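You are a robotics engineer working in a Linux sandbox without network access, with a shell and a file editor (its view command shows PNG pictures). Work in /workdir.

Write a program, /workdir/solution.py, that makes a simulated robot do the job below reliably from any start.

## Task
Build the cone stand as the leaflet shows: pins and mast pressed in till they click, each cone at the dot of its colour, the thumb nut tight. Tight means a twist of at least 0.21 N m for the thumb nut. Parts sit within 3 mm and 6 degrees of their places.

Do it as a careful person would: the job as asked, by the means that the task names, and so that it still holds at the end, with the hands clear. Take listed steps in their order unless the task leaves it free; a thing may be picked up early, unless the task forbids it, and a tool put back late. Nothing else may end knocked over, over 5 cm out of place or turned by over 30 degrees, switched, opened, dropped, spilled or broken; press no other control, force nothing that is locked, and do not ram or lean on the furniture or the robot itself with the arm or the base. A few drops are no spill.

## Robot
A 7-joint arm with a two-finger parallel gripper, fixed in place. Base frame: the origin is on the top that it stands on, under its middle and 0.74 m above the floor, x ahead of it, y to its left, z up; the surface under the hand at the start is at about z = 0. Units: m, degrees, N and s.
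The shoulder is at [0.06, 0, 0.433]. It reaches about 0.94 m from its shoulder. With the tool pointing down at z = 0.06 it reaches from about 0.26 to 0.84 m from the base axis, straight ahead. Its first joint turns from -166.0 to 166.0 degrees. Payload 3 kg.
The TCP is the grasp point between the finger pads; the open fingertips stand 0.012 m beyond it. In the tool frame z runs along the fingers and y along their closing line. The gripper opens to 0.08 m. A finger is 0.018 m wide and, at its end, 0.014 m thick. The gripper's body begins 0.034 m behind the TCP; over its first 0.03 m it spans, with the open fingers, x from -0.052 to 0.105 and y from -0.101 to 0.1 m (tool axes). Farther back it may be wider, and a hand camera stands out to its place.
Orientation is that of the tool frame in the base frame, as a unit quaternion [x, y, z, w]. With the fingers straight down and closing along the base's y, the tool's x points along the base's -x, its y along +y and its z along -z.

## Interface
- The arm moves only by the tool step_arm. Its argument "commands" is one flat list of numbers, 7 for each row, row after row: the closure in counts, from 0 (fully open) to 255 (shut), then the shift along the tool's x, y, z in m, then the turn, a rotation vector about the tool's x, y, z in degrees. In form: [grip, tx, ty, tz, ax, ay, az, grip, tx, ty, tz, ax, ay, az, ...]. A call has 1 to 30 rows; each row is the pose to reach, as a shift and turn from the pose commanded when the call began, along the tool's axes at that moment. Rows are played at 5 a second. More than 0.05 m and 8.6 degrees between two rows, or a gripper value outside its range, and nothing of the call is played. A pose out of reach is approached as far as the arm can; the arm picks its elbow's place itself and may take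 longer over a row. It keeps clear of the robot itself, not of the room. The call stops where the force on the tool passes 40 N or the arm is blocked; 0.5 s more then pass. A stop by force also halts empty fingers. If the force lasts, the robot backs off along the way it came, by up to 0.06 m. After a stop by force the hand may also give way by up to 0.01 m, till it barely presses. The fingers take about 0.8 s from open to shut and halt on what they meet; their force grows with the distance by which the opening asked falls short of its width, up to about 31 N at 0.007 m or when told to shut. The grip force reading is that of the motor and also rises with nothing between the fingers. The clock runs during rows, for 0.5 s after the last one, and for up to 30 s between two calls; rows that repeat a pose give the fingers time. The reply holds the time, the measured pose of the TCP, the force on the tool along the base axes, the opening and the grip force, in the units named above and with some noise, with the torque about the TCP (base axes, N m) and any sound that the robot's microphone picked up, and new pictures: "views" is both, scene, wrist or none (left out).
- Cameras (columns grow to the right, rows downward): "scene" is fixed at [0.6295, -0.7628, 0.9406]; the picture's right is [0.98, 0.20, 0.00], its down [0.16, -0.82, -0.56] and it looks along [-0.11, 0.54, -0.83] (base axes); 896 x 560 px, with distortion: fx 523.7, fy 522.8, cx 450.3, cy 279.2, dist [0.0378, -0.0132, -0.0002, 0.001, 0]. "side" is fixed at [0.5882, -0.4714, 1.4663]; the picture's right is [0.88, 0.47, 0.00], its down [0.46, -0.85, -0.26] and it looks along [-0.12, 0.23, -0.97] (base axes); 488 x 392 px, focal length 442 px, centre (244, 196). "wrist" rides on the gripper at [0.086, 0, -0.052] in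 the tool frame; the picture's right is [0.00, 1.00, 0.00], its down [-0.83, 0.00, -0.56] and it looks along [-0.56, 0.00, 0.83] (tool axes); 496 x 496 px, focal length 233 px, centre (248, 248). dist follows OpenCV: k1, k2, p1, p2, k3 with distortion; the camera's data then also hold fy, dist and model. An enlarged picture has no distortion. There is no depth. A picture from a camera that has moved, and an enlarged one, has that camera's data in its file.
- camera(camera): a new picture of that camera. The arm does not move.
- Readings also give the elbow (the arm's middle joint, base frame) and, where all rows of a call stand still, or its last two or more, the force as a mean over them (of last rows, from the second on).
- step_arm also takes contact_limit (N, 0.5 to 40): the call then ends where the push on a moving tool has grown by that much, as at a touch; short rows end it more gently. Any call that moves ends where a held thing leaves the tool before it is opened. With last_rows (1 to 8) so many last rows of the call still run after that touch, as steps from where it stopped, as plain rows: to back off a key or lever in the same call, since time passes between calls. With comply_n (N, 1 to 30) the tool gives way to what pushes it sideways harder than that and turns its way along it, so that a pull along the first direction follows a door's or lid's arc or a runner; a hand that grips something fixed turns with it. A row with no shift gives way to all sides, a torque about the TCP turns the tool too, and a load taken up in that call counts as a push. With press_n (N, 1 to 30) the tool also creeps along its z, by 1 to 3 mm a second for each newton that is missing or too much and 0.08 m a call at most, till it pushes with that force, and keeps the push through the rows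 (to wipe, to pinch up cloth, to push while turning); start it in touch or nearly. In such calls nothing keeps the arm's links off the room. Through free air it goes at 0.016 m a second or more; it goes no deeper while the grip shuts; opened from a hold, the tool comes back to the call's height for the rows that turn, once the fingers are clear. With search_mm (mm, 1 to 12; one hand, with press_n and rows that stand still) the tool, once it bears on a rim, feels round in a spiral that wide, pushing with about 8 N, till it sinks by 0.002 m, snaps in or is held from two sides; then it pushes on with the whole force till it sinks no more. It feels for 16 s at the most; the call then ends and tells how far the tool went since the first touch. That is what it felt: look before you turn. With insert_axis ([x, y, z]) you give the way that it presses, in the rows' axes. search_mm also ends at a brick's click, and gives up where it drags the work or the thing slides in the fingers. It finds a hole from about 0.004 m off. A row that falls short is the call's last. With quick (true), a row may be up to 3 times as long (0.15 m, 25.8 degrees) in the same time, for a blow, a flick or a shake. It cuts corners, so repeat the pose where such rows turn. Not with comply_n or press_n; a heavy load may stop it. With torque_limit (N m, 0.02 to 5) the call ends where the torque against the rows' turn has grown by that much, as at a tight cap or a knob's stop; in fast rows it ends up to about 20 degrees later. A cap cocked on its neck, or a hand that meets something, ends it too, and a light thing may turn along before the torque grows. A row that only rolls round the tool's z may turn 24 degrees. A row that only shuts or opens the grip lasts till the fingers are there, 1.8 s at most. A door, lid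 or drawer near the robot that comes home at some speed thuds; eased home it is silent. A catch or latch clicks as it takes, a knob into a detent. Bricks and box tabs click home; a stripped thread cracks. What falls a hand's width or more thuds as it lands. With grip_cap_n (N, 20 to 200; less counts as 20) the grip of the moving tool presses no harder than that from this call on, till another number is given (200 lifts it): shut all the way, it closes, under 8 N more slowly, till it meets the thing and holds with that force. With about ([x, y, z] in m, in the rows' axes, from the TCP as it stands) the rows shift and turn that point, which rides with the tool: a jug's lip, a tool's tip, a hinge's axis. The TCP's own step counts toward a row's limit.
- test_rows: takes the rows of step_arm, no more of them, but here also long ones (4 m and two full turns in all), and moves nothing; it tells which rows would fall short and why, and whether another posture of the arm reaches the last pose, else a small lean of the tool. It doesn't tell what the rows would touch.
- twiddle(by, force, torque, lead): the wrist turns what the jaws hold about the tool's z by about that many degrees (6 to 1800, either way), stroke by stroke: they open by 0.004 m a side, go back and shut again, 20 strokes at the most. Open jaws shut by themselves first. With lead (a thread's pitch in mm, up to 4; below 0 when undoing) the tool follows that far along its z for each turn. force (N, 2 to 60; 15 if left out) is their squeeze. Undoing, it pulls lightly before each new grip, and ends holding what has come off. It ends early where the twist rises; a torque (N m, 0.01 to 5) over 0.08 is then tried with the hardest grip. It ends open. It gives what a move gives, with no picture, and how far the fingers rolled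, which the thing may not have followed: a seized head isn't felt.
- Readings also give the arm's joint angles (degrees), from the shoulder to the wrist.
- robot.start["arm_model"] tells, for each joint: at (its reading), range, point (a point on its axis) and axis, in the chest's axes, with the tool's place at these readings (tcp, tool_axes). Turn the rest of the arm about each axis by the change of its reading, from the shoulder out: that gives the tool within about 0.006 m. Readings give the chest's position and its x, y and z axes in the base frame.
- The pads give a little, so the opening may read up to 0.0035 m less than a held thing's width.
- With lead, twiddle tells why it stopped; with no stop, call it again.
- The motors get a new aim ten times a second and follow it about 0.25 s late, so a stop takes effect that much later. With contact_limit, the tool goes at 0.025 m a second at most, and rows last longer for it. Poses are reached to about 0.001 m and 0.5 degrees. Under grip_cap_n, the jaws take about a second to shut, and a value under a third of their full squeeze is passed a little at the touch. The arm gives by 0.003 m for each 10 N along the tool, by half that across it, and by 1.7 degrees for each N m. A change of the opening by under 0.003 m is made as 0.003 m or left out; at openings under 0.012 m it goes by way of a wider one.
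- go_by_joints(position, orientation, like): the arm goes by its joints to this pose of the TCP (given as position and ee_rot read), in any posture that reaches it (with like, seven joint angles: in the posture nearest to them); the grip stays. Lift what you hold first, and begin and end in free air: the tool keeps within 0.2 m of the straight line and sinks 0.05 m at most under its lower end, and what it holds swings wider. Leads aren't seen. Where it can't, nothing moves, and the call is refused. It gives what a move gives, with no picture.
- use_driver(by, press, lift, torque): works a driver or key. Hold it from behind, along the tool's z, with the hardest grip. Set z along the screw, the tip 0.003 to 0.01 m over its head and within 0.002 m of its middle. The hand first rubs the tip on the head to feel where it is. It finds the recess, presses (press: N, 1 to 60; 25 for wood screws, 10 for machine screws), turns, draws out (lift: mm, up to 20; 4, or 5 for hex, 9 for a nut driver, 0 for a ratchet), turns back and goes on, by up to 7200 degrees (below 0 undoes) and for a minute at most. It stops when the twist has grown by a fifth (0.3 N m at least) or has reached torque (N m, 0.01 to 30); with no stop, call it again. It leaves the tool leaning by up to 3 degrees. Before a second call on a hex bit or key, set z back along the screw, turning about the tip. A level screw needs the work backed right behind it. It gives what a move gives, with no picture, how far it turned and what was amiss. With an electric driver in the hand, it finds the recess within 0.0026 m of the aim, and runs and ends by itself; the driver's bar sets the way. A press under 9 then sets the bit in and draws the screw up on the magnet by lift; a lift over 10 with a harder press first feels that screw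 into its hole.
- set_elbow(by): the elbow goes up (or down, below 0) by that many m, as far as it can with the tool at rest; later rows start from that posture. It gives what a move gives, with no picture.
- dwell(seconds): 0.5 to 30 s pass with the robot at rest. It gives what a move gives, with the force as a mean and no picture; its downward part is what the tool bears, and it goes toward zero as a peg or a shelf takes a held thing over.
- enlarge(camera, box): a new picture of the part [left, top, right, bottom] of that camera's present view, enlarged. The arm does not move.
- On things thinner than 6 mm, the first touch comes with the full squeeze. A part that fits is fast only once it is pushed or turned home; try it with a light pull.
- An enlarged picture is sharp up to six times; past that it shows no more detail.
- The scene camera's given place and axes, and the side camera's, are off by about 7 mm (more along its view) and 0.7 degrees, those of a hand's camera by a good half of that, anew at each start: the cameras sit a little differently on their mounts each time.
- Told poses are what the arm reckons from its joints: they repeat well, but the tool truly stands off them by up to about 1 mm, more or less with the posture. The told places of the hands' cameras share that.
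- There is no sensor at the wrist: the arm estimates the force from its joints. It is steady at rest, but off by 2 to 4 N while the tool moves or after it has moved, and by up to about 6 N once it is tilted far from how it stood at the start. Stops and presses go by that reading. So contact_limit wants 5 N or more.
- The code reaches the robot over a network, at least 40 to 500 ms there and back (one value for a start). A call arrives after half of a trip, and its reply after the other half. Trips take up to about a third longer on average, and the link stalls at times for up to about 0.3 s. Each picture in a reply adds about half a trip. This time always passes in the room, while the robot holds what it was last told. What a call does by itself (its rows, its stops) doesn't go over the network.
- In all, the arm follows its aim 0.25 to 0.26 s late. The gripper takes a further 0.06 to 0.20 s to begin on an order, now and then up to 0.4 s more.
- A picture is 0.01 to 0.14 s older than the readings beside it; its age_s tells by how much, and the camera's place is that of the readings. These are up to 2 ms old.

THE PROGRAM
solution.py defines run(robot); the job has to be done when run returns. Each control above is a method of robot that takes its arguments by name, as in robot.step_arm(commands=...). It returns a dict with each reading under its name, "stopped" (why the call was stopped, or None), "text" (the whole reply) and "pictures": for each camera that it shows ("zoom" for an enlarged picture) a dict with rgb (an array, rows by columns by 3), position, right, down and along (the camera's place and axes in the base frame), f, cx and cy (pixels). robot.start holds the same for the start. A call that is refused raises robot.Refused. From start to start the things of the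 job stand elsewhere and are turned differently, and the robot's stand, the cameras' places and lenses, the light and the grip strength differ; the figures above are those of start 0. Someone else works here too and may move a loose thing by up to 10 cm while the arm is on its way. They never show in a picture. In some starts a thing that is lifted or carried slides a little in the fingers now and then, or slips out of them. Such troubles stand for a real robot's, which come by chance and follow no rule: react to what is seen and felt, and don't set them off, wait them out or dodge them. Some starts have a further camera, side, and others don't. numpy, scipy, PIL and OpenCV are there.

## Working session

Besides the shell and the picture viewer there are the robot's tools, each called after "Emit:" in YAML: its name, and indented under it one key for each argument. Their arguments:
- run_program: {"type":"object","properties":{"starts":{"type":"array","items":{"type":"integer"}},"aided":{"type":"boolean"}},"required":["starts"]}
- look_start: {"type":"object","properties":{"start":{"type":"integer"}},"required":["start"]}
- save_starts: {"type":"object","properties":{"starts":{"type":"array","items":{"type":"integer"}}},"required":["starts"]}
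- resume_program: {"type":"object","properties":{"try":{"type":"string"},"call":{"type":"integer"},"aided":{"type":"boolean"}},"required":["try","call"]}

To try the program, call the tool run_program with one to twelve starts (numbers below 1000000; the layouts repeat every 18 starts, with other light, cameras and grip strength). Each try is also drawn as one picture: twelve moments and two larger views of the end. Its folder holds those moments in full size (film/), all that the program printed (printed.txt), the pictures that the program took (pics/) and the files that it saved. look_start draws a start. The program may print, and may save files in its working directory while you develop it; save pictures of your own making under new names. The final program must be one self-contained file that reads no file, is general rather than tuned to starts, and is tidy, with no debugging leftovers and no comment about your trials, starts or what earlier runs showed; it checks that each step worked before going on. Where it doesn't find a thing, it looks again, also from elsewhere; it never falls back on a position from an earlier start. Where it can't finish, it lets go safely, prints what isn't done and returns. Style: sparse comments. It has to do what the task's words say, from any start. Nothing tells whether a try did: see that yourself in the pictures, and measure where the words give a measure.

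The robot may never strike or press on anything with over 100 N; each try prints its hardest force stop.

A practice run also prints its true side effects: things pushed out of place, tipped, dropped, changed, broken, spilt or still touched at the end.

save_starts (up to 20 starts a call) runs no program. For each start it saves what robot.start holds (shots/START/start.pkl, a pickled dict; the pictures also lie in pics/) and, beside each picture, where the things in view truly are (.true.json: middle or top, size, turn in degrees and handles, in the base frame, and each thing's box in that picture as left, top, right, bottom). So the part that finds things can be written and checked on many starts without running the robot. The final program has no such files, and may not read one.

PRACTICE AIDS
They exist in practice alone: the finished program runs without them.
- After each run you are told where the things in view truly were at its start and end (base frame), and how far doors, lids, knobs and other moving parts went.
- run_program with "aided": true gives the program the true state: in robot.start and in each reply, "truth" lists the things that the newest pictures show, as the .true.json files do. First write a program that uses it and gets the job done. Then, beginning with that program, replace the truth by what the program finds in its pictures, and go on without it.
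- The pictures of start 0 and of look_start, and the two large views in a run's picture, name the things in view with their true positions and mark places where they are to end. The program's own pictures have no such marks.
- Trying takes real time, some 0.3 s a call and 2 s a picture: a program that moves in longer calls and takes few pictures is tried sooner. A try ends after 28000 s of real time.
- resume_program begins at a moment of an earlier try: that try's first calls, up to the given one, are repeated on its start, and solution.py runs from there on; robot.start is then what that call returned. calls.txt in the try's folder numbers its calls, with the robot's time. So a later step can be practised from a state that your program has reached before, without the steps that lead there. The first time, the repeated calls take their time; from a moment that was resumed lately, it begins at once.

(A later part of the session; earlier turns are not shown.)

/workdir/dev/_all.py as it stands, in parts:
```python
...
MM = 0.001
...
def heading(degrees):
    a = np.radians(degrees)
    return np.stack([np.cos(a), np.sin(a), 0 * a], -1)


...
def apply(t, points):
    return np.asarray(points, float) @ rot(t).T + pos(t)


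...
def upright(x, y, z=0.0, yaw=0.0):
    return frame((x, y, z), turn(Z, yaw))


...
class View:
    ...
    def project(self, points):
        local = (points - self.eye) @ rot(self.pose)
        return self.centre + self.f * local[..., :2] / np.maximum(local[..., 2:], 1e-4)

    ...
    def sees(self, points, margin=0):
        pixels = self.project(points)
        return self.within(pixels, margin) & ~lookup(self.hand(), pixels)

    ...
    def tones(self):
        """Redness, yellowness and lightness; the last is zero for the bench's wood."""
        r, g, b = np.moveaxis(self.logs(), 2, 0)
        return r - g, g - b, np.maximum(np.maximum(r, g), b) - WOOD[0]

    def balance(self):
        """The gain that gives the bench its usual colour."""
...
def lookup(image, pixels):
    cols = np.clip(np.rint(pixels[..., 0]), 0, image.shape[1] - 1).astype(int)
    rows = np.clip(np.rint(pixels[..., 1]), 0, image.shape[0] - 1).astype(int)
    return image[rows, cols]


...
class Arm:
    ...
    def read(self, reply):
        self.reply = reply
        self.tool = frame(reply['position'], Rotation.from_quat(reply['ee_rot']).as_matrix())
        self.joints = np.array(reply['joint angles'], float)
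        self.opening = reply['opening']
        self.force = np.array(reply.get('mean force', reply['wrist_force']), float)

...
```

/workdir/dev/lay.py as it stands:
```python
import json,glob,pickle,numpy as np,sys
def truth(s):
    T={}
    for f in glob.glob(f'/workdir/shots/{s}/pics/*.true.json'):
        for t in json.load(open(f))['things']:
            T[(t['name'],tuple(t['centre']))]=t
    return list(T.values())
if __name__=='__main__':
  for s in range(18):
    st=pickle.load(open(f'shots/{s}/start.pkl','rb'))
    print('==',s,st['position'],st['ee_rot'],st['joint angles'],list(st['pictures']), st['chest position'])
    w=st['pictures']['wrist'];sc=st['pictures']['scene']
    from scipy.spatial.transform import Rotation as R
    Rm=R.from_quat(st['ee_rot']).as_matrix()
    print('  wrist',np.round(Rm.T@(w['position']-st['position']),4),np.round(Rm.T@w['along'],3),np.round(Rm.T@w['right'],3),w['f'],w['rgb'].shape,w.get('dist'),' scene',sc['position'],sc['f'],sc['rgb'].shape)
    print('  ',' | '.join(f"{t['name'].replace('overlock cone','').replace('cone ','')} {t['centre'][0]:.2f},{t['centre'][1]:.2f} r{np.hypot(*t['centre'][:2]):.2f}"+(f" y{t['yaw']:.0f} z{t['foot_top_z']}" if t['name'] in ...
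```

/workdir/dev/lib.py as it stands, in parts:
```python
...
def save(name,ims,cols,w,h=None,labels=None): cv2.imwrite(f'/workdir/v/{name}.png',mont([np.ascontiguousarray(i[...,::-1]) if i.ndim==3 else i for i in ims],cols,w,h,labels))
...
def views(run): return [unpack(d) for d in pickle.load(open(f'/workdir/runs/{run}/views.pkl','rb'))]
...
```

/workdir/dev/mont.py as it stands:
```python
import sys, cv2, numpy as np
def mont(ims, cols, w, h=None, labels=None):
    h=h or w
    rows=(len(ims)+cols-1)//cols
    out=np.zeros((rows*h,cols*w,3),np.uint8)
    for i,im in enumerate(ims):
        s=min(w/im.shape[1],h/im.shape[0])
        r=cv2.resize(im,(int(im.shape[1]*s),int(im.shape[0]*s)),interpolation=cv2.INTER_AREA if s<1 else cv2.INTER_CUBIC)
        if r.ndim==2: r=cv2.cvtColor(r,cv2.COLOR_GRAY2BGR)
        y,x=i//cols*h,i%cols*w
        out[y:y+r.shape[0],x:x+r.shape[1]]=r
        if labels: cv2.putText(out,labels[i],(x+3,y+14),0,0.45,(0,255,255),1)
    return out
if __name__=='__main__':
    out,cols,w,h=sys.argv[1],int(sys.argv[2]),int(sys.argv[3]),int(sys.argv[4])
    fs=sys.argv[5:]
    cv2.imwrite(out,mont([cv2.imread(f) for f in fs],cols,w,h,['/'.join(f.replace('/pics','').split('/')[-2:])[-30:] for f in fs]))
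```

```bash
cd /workdir && cat dev/lib.py dev/build.sh dev/x_survey.py dev/geo.py
```

```text
import glob,sys,json,pickle,time,os
sys.path.insert(0,'/workdir/dev')
exec(compile(''.join(open(f).read() for f in sorted(glob.glob('/workdir/src/*.py'))),'/workdir/dev/_all.py','exec'))
open('/workdir/dev/_all.py','w').write(''.join(open(f).read() for f in sorted(glob.glob('/workdir/src/*.py'))))
np.set_printoptions(precision=4,suppress=True,linewidth=170)
from lay import truth
from mont import mont
def start(s): return pickle.load(open(f'/workdir/shots/{s}/start.pkl','rb'))
def save(name,ims,cols,w,h=None,labels=None): cv2.imwrite(f'/workdir/v/{name}.png',mont([np.ascontiguousarray(i[...,::-1]) if i.ndim==3 else i for i in ims],cols,w,h,labels))
SHOTS=sorted(int(s) for s in os.listdir('/workdir/shots'))
def unpack(d):
    v=View.__new__(View);v.__dict__.update(d);v.kept={};return v
def views(run): return [unpack(d) for d in pickle.load(open(f'/workdir/runs/{run}/views.pkl','rb'))]
def draw(view,shape,pose,im=None,col=(0,255,0),hiding=(),scale=1):
    im=cv2.resize(view.rgb,None,fx=scale,fy=scale,interpolation=cv2.INTER_CUBIC) if im is None else im
    p,t=showing(shape,pose,view,hiding)
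    for u in (view.project(apply(pose,p))+.5)*scale-.5: cv2.circle(im,tuple(int(round(c*16)) for c in u),14,col,-1,cv2.LINE_AA,4)
    return im
#!/bin/bash
cd /workdir; cat src/*.py "$@" > solution.py; python -m py_compile solution.py; wc -l solution.py; date
import pickle
def run(robot):
    arm=Arm(robot)
    g=np.arange(-1.3,1.3,0.01);G=np.stack([*np.meshgrid(g,g),np.zeros((len(g),len(g)))],-1)
    arm.line(shifted(arm.aim,Z*(0.42-arm.aim[2,3])))
    pic=robot.camera(camera='scene')['pictures']['scene']
    m=0
    for p in (robot.start['pictures']['scene'],pic):
        v=View(p,gain=View(p).balance());px=v.project(G);m=m|(lookup(v.wood(),px)&v.within(px))
    m=ndimage.binary_opening(m,iterations=2);lab,n=ndimage.label(m);big=m&(np.bincount(lab.ravel())[lab]>300)
    c,s,a=cv2.minAreaRect(G[big][:,:2].astype(np.float32))
    c=np.array([*c,0]);u=heading(a if s[0]>s[1] else a+90);u*=np.sign(u@c);w=np.cross(Z,u);w*=np.sign(w@c)
    out=[v]
    for a,b in [(-0.33,0.08),(-0.2,-0.18),(0.05,0.08),(0.3,-0.08)]:
        t=c+a*u+b*w
        off=np.array(list(itertools.product(np.arange(-.2,.21,.05),np.arange(-.2,.21,.05),[0.5],[-40,-20,0,20,40])))
        T=looking_at(t,t+off[:,:3],azimuth(t-SHOULDER)+off[:,3])
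        q,cost=easy_posture(T)
        ok=(gaps(*placed_balls(T,PALM_BALLS),ROBOT_TRUNK)>0.04)&((pos(T)-c)@w<0.22)&(np.hypot(*(pos(T)-SHOULDER)[:,:2].T)>0.33)
        cost=cost+20*norm(off[:,:2])+abs(off[:,3])/50+1e3*~ok
        i=cost.argmin()
        arm.jump(q[i]);arm.play([arm.aim])
        out.append(arm.panorama());out.append(arm.look())
    for v in out: v.kept={}
    pickle.dump([v.__dict__ for v in out],open('views.pkl','wb'))
exec(open('/workdir/dev/lib.py').read())
V=views('006_start0')
def base(p):
    s=Shape().block(-160,160,-60,60,0,p[0],foot=False).block(-p[1],p[1],p[2]-p[1],p[2]+p[1],p[0],38,foot=False).square(p[3],38,p[2])
    for k in(-1.5,-.5,.5,1.5):
        x=k*p[4];s.lathe([(p[5],p[0]),(p[5],p[6])],(1,),x,p[7],foot=False).ring(p[8],p[6],x,p[7]).ring(p[9],p[11],x,p[10])
    return s
pb=np.array([8,13,40,8.5,74,16,22,-10,5.5,7,-48,8.2])+.013
def geofit(make,p,pose,vs,corr=np.zeros(6),calib=False,reaches=(14,10,7,5,3,2,2),slack=(20,20,0,0,0,3),sv=(.4,.4,.4,.04,.04,.04)):
    poses=[];slack=np.array(slack,float)
    keys=[];gi=[]
    for v in vs:
        k=[i for i,t in enumerate(keys) if abs(t-v.told).max()<.003]
        if not k: keys.append(v.told);k=[len(keys)-1]
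        gi.append(k[0])
    n=len(p);x=np.concatenate([p,np.zeros(6),corr,np.zeros(6*len(keys))]);x0=x.copy();x0[n+6:n+12]*=not calib
    sig=np.concatenate([np.full(n,3.),slack+1e-4,[5,5,5,.5,.5,.5] if calib else [1e-4]*6,np.tile(sv,len(keys))])
    def setup(x):
        for v,g in zip(vs,gi): v.pose=v.told@twist(x[n+6:n+12])@twist(x[n+12+6*g:n+18+6*g])
        return pose@twist(x[n:n+6])
    for reach in reaches:
        P=setup(x);sh=make(x[:n]);M=[match(sh,P,v,reach) for v in vs]
        ok=[m for m in M if m]
        e0=np.concatenate([m.errors(P) for m in ok]);w0=np.concatenate([m.strength for m in ok]);J=np.zeros((len(e0),len(x)))
        from scipy.spatial import cKDTree
        for i in range(len(x)):
            y=x.copy();y[i]+=.002;Q=setup(y)
            if i<n:
                s2=make(y[:n]);es=[]
                for m in ok:
                    q,_=s2.outline(apply(inv(P),m.view.eye));d,j=cKDTree(q).query(m.points);pts=np.where(d[:,None]<2e-5,q[j],m.points)
                    es.append(Match(m.view,pts,m.found,m.normals,0).errors(Q))
                e=np.concatenate(es)
            else: e=np.concatenate([m.errors(Q) for m in ok])
            J[:,i]=(e-e0)/.002
        d=np.zeros(len(x))
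        for _ in range(8):
            w=w0/(1+((e0+J@d)/(.4*reach))**2)**1.5*.3
            d=-np.linalg.solve(J.T@(w[:,None]*J)+np.diag(sig**-2),J.T@(w*e0)+(x-x0)/sig**2)
        x=x+d
    P=setup(x)
    print('geo',np.round(x[:n],2),'pose',pos(P),round(yaw_of(P),2),'corr',np.round(x[n+6:n+12],3),'res',np.median(abs(e0[w0>.5])).round(2),'viewrms',np.round(np.sqrt((x[n+12:].reshape(-1,6)**2).mean(0)),2))
    return x[:n],P,x[n+6:n+12]
if __name__=='__main__':
    B=upright(.5,-.174,0,-44);vs=[v for v in V if v.tag[:4]=='base']
    ps=[v for v in V if v.tag in('basep','guidep')][:5]+views('005_start0')[1::2]
    p,P,c=geofit(base,pb,B,ps,calib=True,reaches=(20,20,14,14,10,7,5,3,2,2))
    p,P,c=geofit(base,p,P,vs+ps[3:],c,calib=True)
    save('a',[draw(v,base(p),P) for v in vs[0:24:3]+[vs[2],vs[12]]],5,400)
```

```bash
cd /workdir && cat dev/lay.py && cat > /tmp/a.py <<'E'
exec(open('/workdir/dev/lib.py').read())
V=views('007_start5')
save('a',[v.rgb for v in V[1::2]],2,900)
print(truth(5))
E
python /tmp/a.py; ls runs/007_start5
```

```text
import json,glob,pickle,numpy as np,sys
def truth(s):
    T={}
    for f in glob.glob(f'/workdir/shots/{s}/pics/*.true.json'):
        for t in json.load(open(f))['things']:
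            T[(t['name'],tuple(t['centre']))]=t
    return list(T.values())
if __name__=='__main__':
  for s in range(18):
    st=pickle.load(open(f'shots/{s}/start.pkl','rb'))
    print('==',s,st['position'],st['ee_rot'],st['joint angles'],list(st['pictures']), st['chest position'])
    w=st['pictures']['wrist'];sc=st['pictures']['scene']
    from scipy.spatial.transform import Rotation as R
    Rm=R.from_quat(st['ee_rot']).as_matrix()
    print('  wrist',np.round(Rm.T@(w['position']-st['position']),4),np.round(Rm.T@w['along'],3),np.round(Rm.T@w['right'],3),w['f'],w['rgb'].shape,w.get('dist'),' scene',sc['position'],sc['f'],sc['rgb'].shape)
    print('  ',' | '.join(f"{t['name'].replace('overlock cone','').replace('cone ','')} {t['centre'][0]:.2f},{t['centre'][1]:.2f} r{np.hypot(*t['centre'][:2]):.2f}"+(f" y{t['yaw']:.0f} z{t['foot_top_z']}" if t['name'] in('cone stand base','square mast','thread guide') else '') for t in sorted(truth(s),key=lambda t:t['name']) ))
[{'name': 'cone stand base', 'centre': [0.543, -0.157, 0.019], 'size': [0.32, 0.12, 0.038], 'yaw': -44.0, 'tilt': 0, 'foot_top_z': [0.0, 0.038], 'box': [427, 229, 565, 351]}, {'name': 'cone seat', 'centre': [0.272, 0.009, 0.014], 'size': [0.056, 0.053, 0.028], 'yaw': -68.0, 'tilt': 0, 'foot_top_z': [0.0, 0.028], 'box': [376, 209, 399, 228]}, {'name': 'yellow overlock cone', 'centre': [0.638, -0.504, 0.055], 'size': [0.054, 0.051, 0.11], 'yaw': -171.0, 'tilt': 0, 'foot_top_z': [0.0, 0.11], 'box': [515, 416, 551, 463]}, {'name': 'cone seat', 'centre': [0.204, -0.145, 0.014], 'size': [0.056, 0.053, 0.028], 'yaw': -59.0, 'tilt': 0, 'foot_top_z': [0.0, 0.028], 'box': [331, 255, 357, 276]}, {'name': 'green overlock cone', 'centre': [0.707, -0.41, 0.055], 'size': [0.054, 0.051, 0.11], 'yaw': -110.0, 'tilt': 0, 'foot_top_z':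 [0.0, 0.11], 'box': [555, 371, 592, 417]}, {'name': 'cone seat', 'centre': [0.601, 0.02, 0.014], 'size': [0.056, 0.053, 0.028], 'yaw': 117.0, 'tilt': 0, 'foot_top_z': [0.0, 0.028], 'box': [511, 219, 535, 239]}, {'name': 'red overlock cone', 'centre': [0.726, -0.563, 0.055], 'size': [0.054, 0.051, 0.11], 'yaw': 70.0, 'tilt': 0, 'foot_top_z': [0.0, 0.11], 'box': [565, 459, 607, 507]}, {'name': 'cone seat', 'centre': [0.347, -0.05, 0.014], 'size': [0.056, 0.053, 0.028], 'yaw': 151.0, 'tilt': 0, 'foot_top_z': [0.0, 0.028], 'box': [402, 230, 426, 250]}, {'name': 'blue overlock cone', 'centre': [0.736, -0.297, 0.055], 'size': [0.054, 0.051, 0.11], 'yaw': -142.0, 'tilt': 0, 'foot_top_z': [0.0, 0.11], 'box': [570, 318, 607, 364]}, {'name': 'thread guide', 'centre': [0.336, -0.308, 0.01], 'size': [0.26, 0.072, 0.02], 'yaw': 74.0, 'tilt': 0, 'foot_top_z': [0.0, 0.02], 'box': [364, 289, 429, 396]}, {'name': 'thick washer', 'centre': [0.803, -0.373, 0.004], 'size': [0.022, 0.021, 0.008], 'yaw': -114.0, 'tilt': 0, 'foot_top_z': [0.0, 0.008], 'box': [613, 386, 626, 399]}, {'name': 'spool pin', 'centre': [0.293, 0.174, 0.055], 'size': [0.008, 0.008, 0.1], 'yaw': -27.0, 'tilt': 0, 'foot_top_z': [0.005, 0.105], 'box': [403, 140, 409, 165]}, {'name': 'spool pin', 'centre': [0.329, 0.156, 0.055], 'size': [0.008, 0.008, 0.1], 'yaw': -27.0, 'tilt': 0, 'foot_top_z': [0.005, 0.105], 'box': [417, 147, 422, 171]}, {'name': 'spool pin', 'centre': [0.364, 0.138, 0.055], 'size': [0.008, 0.008, 0.1], 'yaw': -27.0, 'tilt': 0, 'foot_top_z': [0.005, 0.105], 'box': [430, 153, 434, 177]}, {'name': 'spool pin', 'centre': [0.4, 0.119, 0.055], 'size': [0.008, 0.008, 0.1], 'yaw': -27.0, 'tilt': 0, 'foot_top_z': [0.005, 0.105], 'box': [444, 159, 447, 183]}, {'name': 'square mast', 'centre': [0.44, 0.099, 0.115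], 'size': [0.014, 0.014, 0.219], 'yaw': -27.0, 'tilt': 0, 'foot_top_z': [0.005, 0.224], 'box': [457, 125, 466, 192]}]
calls.txt
film
film.png
pics
printed.txt
solution.py
views.pkl
```

View /workdir/v/a.png

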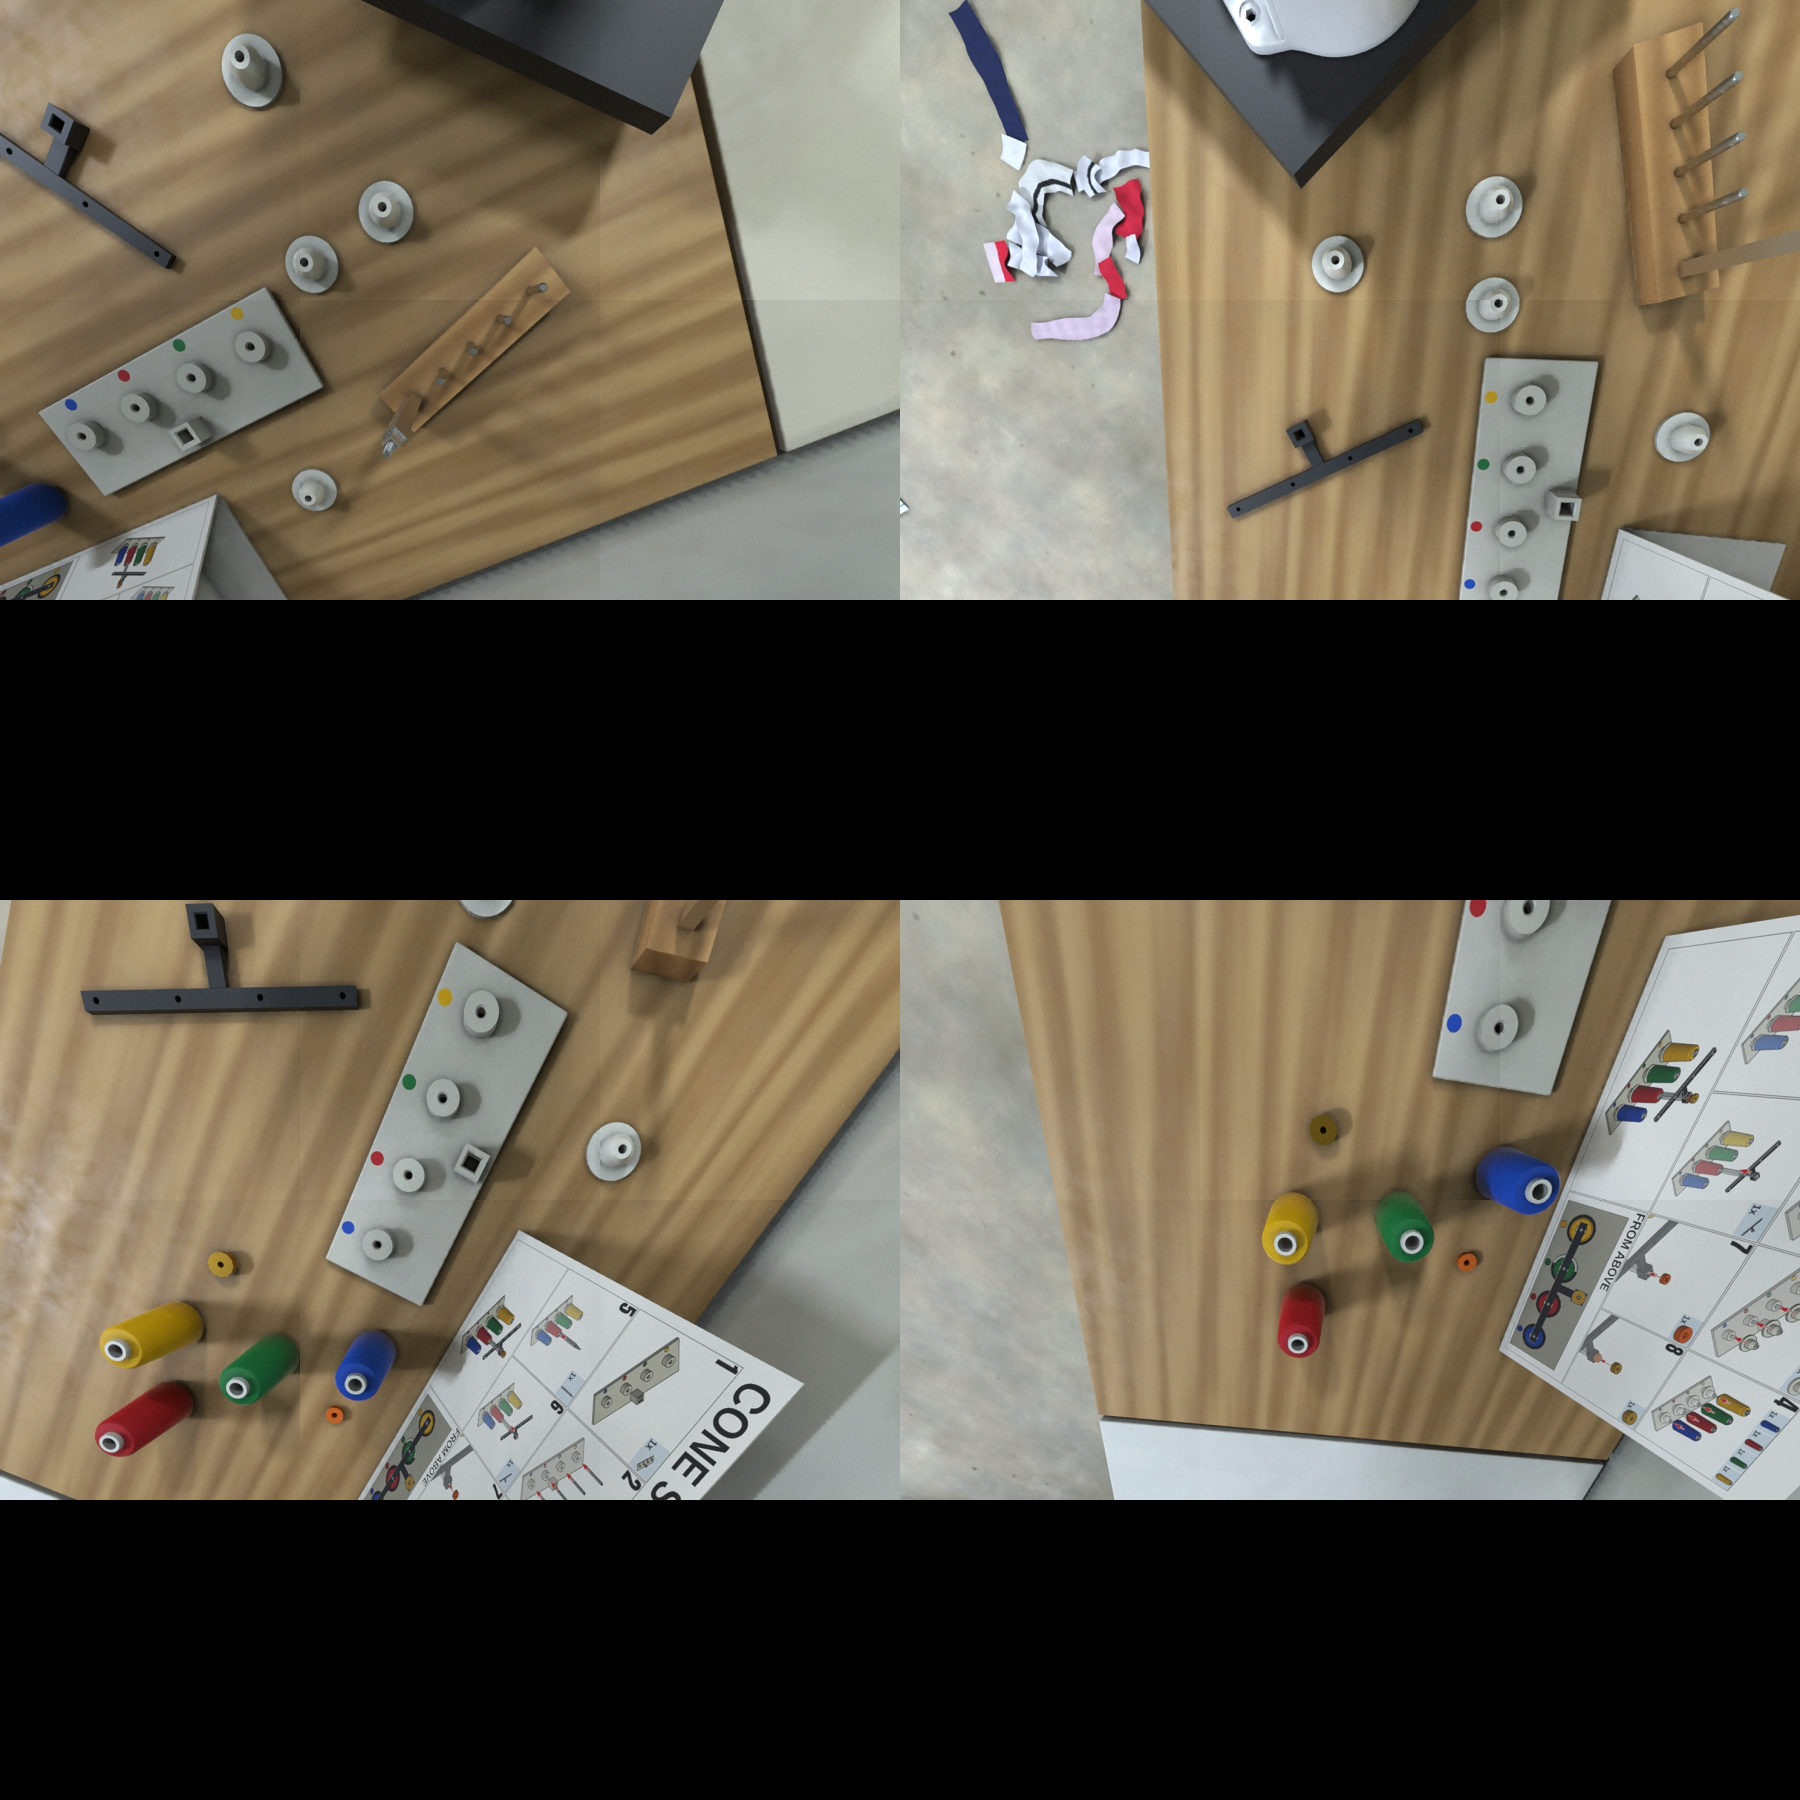

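View /workdir/start0/pics/000_scene.png

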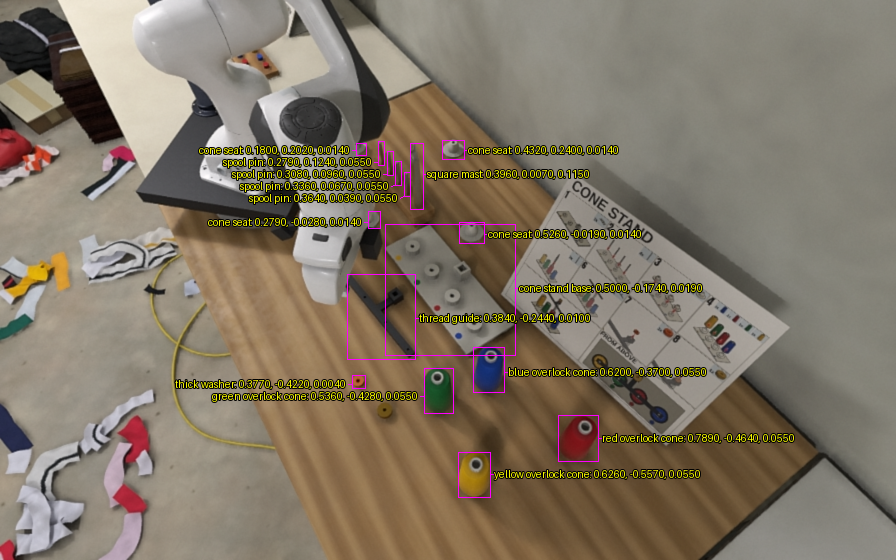

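```bash
cd /workdir && cat >> dev/lib.py <<'E'
SURVEYS={int(r.split('start')[1]):r for r in sorted(os.listdir('/workdir/runs')) if r[:3] in('005','007','008')}
def survey(s):
    V=views(SURVEYS[s]);P=V[1::2]
    g=np.median([v.balance() for v in P],0)
    for v in P: v.gain=g;v.kept={}
    return P
E
cat > /tmp/a.py <<'E'
exec(open('/workdir/dev/lib.py').read())
import collections
D=collections.defaultdict(list)
for s in SURVEYS:
    P=survey(s)
    for t in truth(s):
        n=t['name'];T=upright(*t['centre'][:2],0,t['yaw']);o=heading(np.arange(0,360,30))
        pts={'cone seat':o*18+Z*6,'thick washer':o*6+Z*8,'thumb nut':o*8+Z*14,'thread guide':np.array([(x,-28,9) for x in range(-110,111,20)]),'cone stand base':np.array([(x,25,10) for x in (-140,-100,-60,60,100,140)])}.get(n, o*18+Z*85 if 'overlock' in n else None)
        L=[(n,pts)]
        if n=='cone stand base': L+=[('dot%d'%i,o*1+(x,-50,10)) for i,x in enumerate((-117,-39,39,117))]+[('wood',o*(200,100,0))]
        for n,pts in L:
            if pts is None: continue
            for v in P:
                w=apply(T,pts*MM)
                if v.sees(w).all(): D[n].append([np.median(lookup(c,v.project(w))) for c in v.tones()])
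    print(s,np.round(P[0].gain,2),end='; ')
print()
for n,a in D.items(): print(f'{n:22s}',len(a),*[np.round(np.percentile(np.array(a)[:,i],[0,10,50,90,100]),2) for i in range(3)])
E
python /tmp/a.py
```

```text
0 [0.12 0.14 0.18]; 13 [0.24 0.15 0.08]; 1 [0.11 0.13 0.16]; 10 [0.26 0.23 0.25]; 12 [0.03 0.03 0.04]; 15 [0.18 0.16 0.16]; 2 [0.2  0.26 0.29]; 3 [0.08 0.08 0.07]; 4 [0.14 0.12 0.12]; 5 [ 0.02 -0.03 -0.04]; 6 [0.31 0.36 0.42]; 7 [0.05 0.03 0.01]; 8 [0.14 0.08 0.09]; 9 [0.25 0.25 0.24]; 
cone stand base        32 [-0.01 -0.    0.01  0.02  0.02] [0.03 0.03 0.05 0.07 0.07] [-0.16 -0.04  0.09  0.19  0.27]
dot0                   41 [0.02 0.03 0.23 0.26 0.27] [0.04 0.08 1.21 1.52 1.62] [-0.1   0.03  0.16  0.34  0.48]
dot1                   45 [-0.98 -0.93 -0.84 -0.    0.02] [0.04 0.07 0.5  0.55 0.58] [-0.62 -0.56 -0.41  0.13  0.21]
dot2                   49 [0.02 0.09 1.22 1.33 1.38] [-0.14 -0.12 -0.08  0.04  0.05] [-0.22 -0.17  0.02  0.18  0.26]
dot3                   47 [-0.63 -0.61 -0.49  0.    0.04] [-0.84 -0.82 -0.76  0.01  0.07] [-1.29 -0.17  0.02  0.17  0.29]
wood                   24 [0.2  0.21 0.22 0.23 0.24] [0.33 0.34 0.37 0.39 0.39] [-0.27 -0.26 -0.16 -0.08  0.01]
cone seat              119 [-0.01 -0.    0.01  0.02  0.07] [0.   0.03 0.05 0.07 0.1 ] [-0.36 -0.19  0.04  0.25  0.47]
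yellow overlock cone   25 [0.23 0.23 0.25 0.27 0.29] [0.98 1.36 1.55 2.   2.16] [-0.17 -0.01  0.1   0.27  0.34]
green overlock cone    28 [-1.2  -1.12 -0.98 -0.82 -0.71] [0.47 0.53 0.57 0.66 0.67] [-0.69 -0.68 -0.47 -0.35 -0.18]
red overlock cone      21 [0.9  1.19 1.46 1.53 1.54] [-0.18 -0.16 -0.1  -0.05 -0.03] [-0.47 -0.3  -0.17 -0.02  0.04]
blue overlock cone     31 [-0.79 -0.69 -0.63 -0.53 -0.26] [-0.88 -0.84 -0.81 -0.73 -0.61] [-0.61 -0.35 -0.09  0.05  0.08]
thread guide           29 [-0.05 -0.04 -0.03 -0.01  0.08] [-0.07 -0.06 -0.05 -0.03  0.12] [-1.25 -1.15 -0.93 -0.65 -0.42]
thick washer           37 [0.39 0.61 0.7  0.74 0.76] [0.39 0.52 0.8  0.93 0.98] [-0.47 -0.24  0.18  0.37  0.46]
```

Emit:
run_program:
  starts: [11,14,16,17]

```text
start 11: the program ran to its end; ended at 37 s after 42 calls; force stops 0; side effects: none; picture: runs/008_start11/film.png
truly, at the start (base frame, m): cone stand base middle [0.451, 0.219, 0.019], turned -2.0 degrees; cone seat middle [0.13, 0.486, 0.014], turned -66.0 degrees; yellow overlock cone middle [0.798, 0.151, 0.055], turned 103.0 degrees; cone seat middle [0.465, 0.0, 0.014], turned -19.0 degrees; green overlock cone middle [0.706, 0.113, 0.055], turned 17.0 degrees; cone seat middle [0.173, 0.134, 0.014], turned -8.0 degrees; red overlock cone middle [0.861, 0.264, 0.055], turned -159.0 degrees; cone seat middle [0.34, 0.502, 0.014], turned -142.0 degrees; blue overlock cone middle [0.674, 0.248, 0.055], turned -10.0 degrees; thread guide middle [0.445, 0.091, 0.01], turned 2.0 degrees; thick washer middle [0.447, 0.353, 0.004], turned 94.0 degrees; spool pin middle [0.081, 0.288, 0.055], turned -5.0 degrees; spool pin middle [0.12, 0.285, 0.055], turned -5.0 degrees; spool pin middle [0.16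, 0.282, 0.055], turned -5.0 degrees; spool pin middle [0.2, 0.278, 0.055], turned -5.0 degrees; square mast middle [0.245, 0.274, 0.115], turned -5.0 degrees
truly, at the end (base frame, m): cone stand base middle [0.451, 0.219, 0.019], turned -2.0 degrees; cone seat middle [0.13, 0.486, 0.014], turned -66.0 degrees; yellow overlock cone middle [0.798, 0.151, 0.055], turned 103.0 degrees; cone seat middle [0.465, 0.0, 0.014], turned -19.0 degrees; green overlock cone middle [0.706, 0.113, 0.055], turned 17.0 degrees; cone seat middle [0.173, 0.134, 0.014], turned -8.0 degrees; red overlock cone middle [0.861, 0.264, 0.055], turned -159.0 degrees; cone seat middle [0.34, 0.502, 0.014], turned -142.0 degrees; blue overlock cone middle [0.674, 0.248, 0.055], turned -10.0 degrees; thread guide middle [0.445, 0.091, 0.01], turned 2.0 degrees; thick washer middle [0.447, 0.353, 0.004], turned 94.0 degrees; spool pin middle [0.081, 0.288, 0.055], turned -5.0 degrees; spool pin middle [0.12, 0.285, 0.055], turned -5.0 degrees; spool pin middle [0.16, 0.282, 0.055], turned -5.0 degrees; spool pin middle [0.2, 0.278, 0.055], turned -5.0 degrees; square mast middle [0.245, 0.274, 0.115], turned -5.0 degrees

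start 14: the program ran to its end; ended at 19 s after 42 calls; force stops 0; side effects: none; picture: runs/008_start14/film.png
truly, at the start (base frame, m): cone stand base middle [0.538, 0.283, 0.019], turned 1.0 degrees; cone seat middle [0.262, 0.469, 0.014], turned 160.0 degrees; yellow overlock cone middle [0.912, 0.131, 0.055], turned -82.0 degrees; cone seat middle [0.411, 0.402, 0.014], turned -50.0 degrees; green overlock cone middle [0.778, 0.203, 0.055], turned 46.0 degrees; cone seat middle [0.198, 0.207, 0.014], turned -116.0 degrees; red overlock cone middle [0.885, 0.273, 0.055], turned -121.0 degrees; cone seat middle [0.332, -0.038, 0.014], turned -29.0 degrees; blue overlock cone middle [0.79, 0.304, 0.055], turned 134.0 degrees; thread guide middle [0.504, 0.135, 0.01], turned -13.0 degrees; thick washer middle [0.69, 0.106, 0.004], turned -118.0 degrees; spool pin middle [0.067, 0.336, 0.055], turned 1.0 degrees; spool pin middle [0.107, 0.337, 0.055], turned 1.0 degrees; spool pin middle [0.147, 0.337, 0.055], turned 1.0 degrees; spool pin middle [0.187, 0.338, 0.055], turned 1.0 degrees; square mast middle [0.232, 0.339, 0.115], turned 1.0 degrees
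truly, at the end (base frame, m): cone stand base middle [0.538, 0.283, 0.019], turned 1.0 degrees; cone seat middle [0.262, 0.469, 0.014], turned 160.0 degrees; yellow overlock cone middle [0.912, 0.131, 0.055], turned -82.0 degrees; cone seat middle [0.411, 0.402, 0.014], turned -50.0 degrees; green overlock cone middle [0.778, 0.203, 0.055], turned 46.0 degrees; cone seat middle [0.198, 0.207, 0.014], turned -116.0 degrees; red overlock cone middle [0.885, 0.273, 0.055], turned -121.0 degrees; cone seat middle [0.332, -0.038, 0.014], turned -29.0 degrees; blue overlock cone middle [0.79, 0.304, 0.055], turned 134.0 degrees; thread guide middle [0.504, 0.135, 0.01], turned -13.0 degrees; thick washer middle [0.69, 0.106, 0.004], turned -118.0 degrees; spool pin middle [0.067, 0.336, 0.055], turned 1.0 degrees; spool pin middle [0.107, 0.337, 0.055], turned 1.0 degrees; spool pin middle [0.147, 0.337, 0.055], turned 1.0 degrees; spool pin middle [0.187, 0.338, 0.055], turned 1.0 degrees; square mast middle [0.232, 0.339, 0.115], turned 1.0 degrees

start 16: the program ran to its end; ended at 33 s after 42 calls; force stops 0; side effects: none; picture: runs/008_start16/film.png
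truly, at the start (base frame, m): cone stand base middle [0.527, 0.275, 0.019], turned 0.0 degrees; cone seat middle [0.17, 0.095, 0.014], turned -32.0 degrees; yellow overlock cone middle [0.857, 0.119, 0.055], turned -159.0 degrees; cone seat middle [0.397, 0.491, 0.014], turned -69.0 degrees; green overlock cone middle [0.763, 0.095, 0.055], turned -14.0 degrees; cone seat middle [0.243, 0.527, 0.014], turned 96.0 degrees; red overlock cone middle [0.883, 0.277, 0.055], turned -20.0 degrees; cone seat middle [0.242, 0.199, 0.014], turned 168.0 degrees; blue overlock cone middle [0.754, 0.209, 0.055], turned -131.0 degrees; thread guide middle [0.364, 0.033, 0.01], turned -164.0 degrees; thick washer middle [0.472, 0.465, 0.004], turned 38.0 degrees; spool pin middle [0.076, 0.329, 0.055], turned -5.0 degrees; spool pin middle [0.116, 0.325, 0.055], turned -5.0 degrees; spool pin middle [0.156, 0.321, 0.055], turned -5.0 degrees; spool pin middle [0.196, 0.318, 0.055], turned -5.0 degrees; square mast middle [0.241, 0.313, 0.115], turned -5.0 degrees
truly, at the end (base frame, m): cone stand base middle [0.527, 0.275, 0.019], turned 0.0 degrees; cone seat middle [0.17, 0.095, 0.014], turned -32.0 degrees; yellow overlock cone middle [0.857, 0.119, 0.055], turned -159.0 degrees; cone seat middle [0.397, 0.491, 0.014], turned -69.0 degrees; green overlock cone middle [0.763, 0.095, 0.055], turned -14.0 degrees; cone seat middle [0.243, 0.527, 0.014], turned 96.0 degrees; red overlock cone middle [0.883, 0.277, 0.055], turned -20.0 degrees; cone seat middle [0.242, 0.199, 0.014], turned 168.0 degrees; blue overlock cone middle [0.754, 0.209, 0.055], turned -131.0 degrees; thread guide middle [0.364, 0.033, 0.01], turned -164.0 degrees; thick washer middle [0.472, 0.465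, 0.004], turned 38.0 degrees; spool pin middle [0.076, 0.329, 0.055], turned -5.0 degrees; spool pin middle [0.116, 0.325, 0.055], turned -5.0 degrees; spool pin middle [0.156, 0.321, 0.055], turned -5.0 degrees; spool pin middle [0.196, 0.318, 0.055], turned -5.0 degrees; square mast middle [0.241, 0.313, 0.115], turned -5.0 degrees

start 17: the program ran to its end; ended at 20 s after 42 calls; force stops 0; side effects: none; picture: runs/008_start17/film.png
truly, at the start (base frame, m): cone stand base middle [0.49, 0.372, 0.019], turned -86.0 degrees; cone seat middle [0.453, -0.033, 0.014], turned -172.0 degrees; yellow overlock cone middle [0.874, 0.017, 0.055], turned 101.0 degrees; cone seat middle [0.355, -0.02, 0.014], turned 46.0 degrees; green overlock cone middle [0.579, 0.062, 0.055], turned -78.0 degrees; cone seat middle [0.121, 0.336, 0.014], turned -86.0 degrees; red overlock cone middle [0.877, 0.134, 0.055], turned -110.0 degrees; cone seat middle [0.222, 0.199, 0.014], turned 148.0 degrees; blue overlock cone middle [0.794, 0.31, 0.055], turned -15.0 degrees; thread guide middle [0.482, 0.154, 0.01], turned 1.0 degrees; thick washer middle [0.677, 0.18, 0.004], turned -52.0 degrees; spool pin middle [0.205, 0.376, 0.055], turned 4.0 degrees; spool pin middle [0.245, 0.379, 0.055], turned 4.0 degrees; spool pin middle [0.285, 0.382, 0.055], turned 4.0 degrees; spool pin middle [0.325, 0.384, 0.055], turned 4.0 degrees; square mast middle [0.37, 0.387, 0.115], turned 4.0 degrees
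truly, at the end (base frame, m): cone stand base middle [0.49, 0.372, 0.019], turned -86.0 degrees; cone seat middle [0.453, -0.033, 0.014], turned -172.0 degrees; yellow overlock cone middle [0.874, 0.017, 0.055], turned 101.0 degrees; cone seat middle [0.355, -0.02, 0.014], turned 46.0 degrees; green overlock cone middle [0.579, 0.062, 0.055], turned -78.0 degrees; cone seat middle [0.121, 0.336, 0.014], turned -86.0 degrees; red overlock cone middle [0.877, 0.134, 0.055], turned -110.0 degrees; cone seat middle [0.222, 0.199, 0.014], turned 148.0 degrees; blue overlock cone middle [0.794, 0.31, 0.055], turned -15.0 degrees; thread guide middle [0.482, 0.154, 0.01], turned 1.0 degrees; thick washer middle [0.677, 0.18, 0.004], turned -52.0 degrees; spool pin middle [0.205, 0.376, 0.055], turned 4.0 degrees; spool pin middle [0.245, 0.379, 0.055], turned 4.0 degrees; spool pin middle [0.285, 0.382, 0.055], turned 4.0 degrees; spool pin middle [0.325, 0.384, 0.055], turned 4.0 degrees; square mast middle [0.37, 0.387, 0.115], turned 4.0 degrees
```

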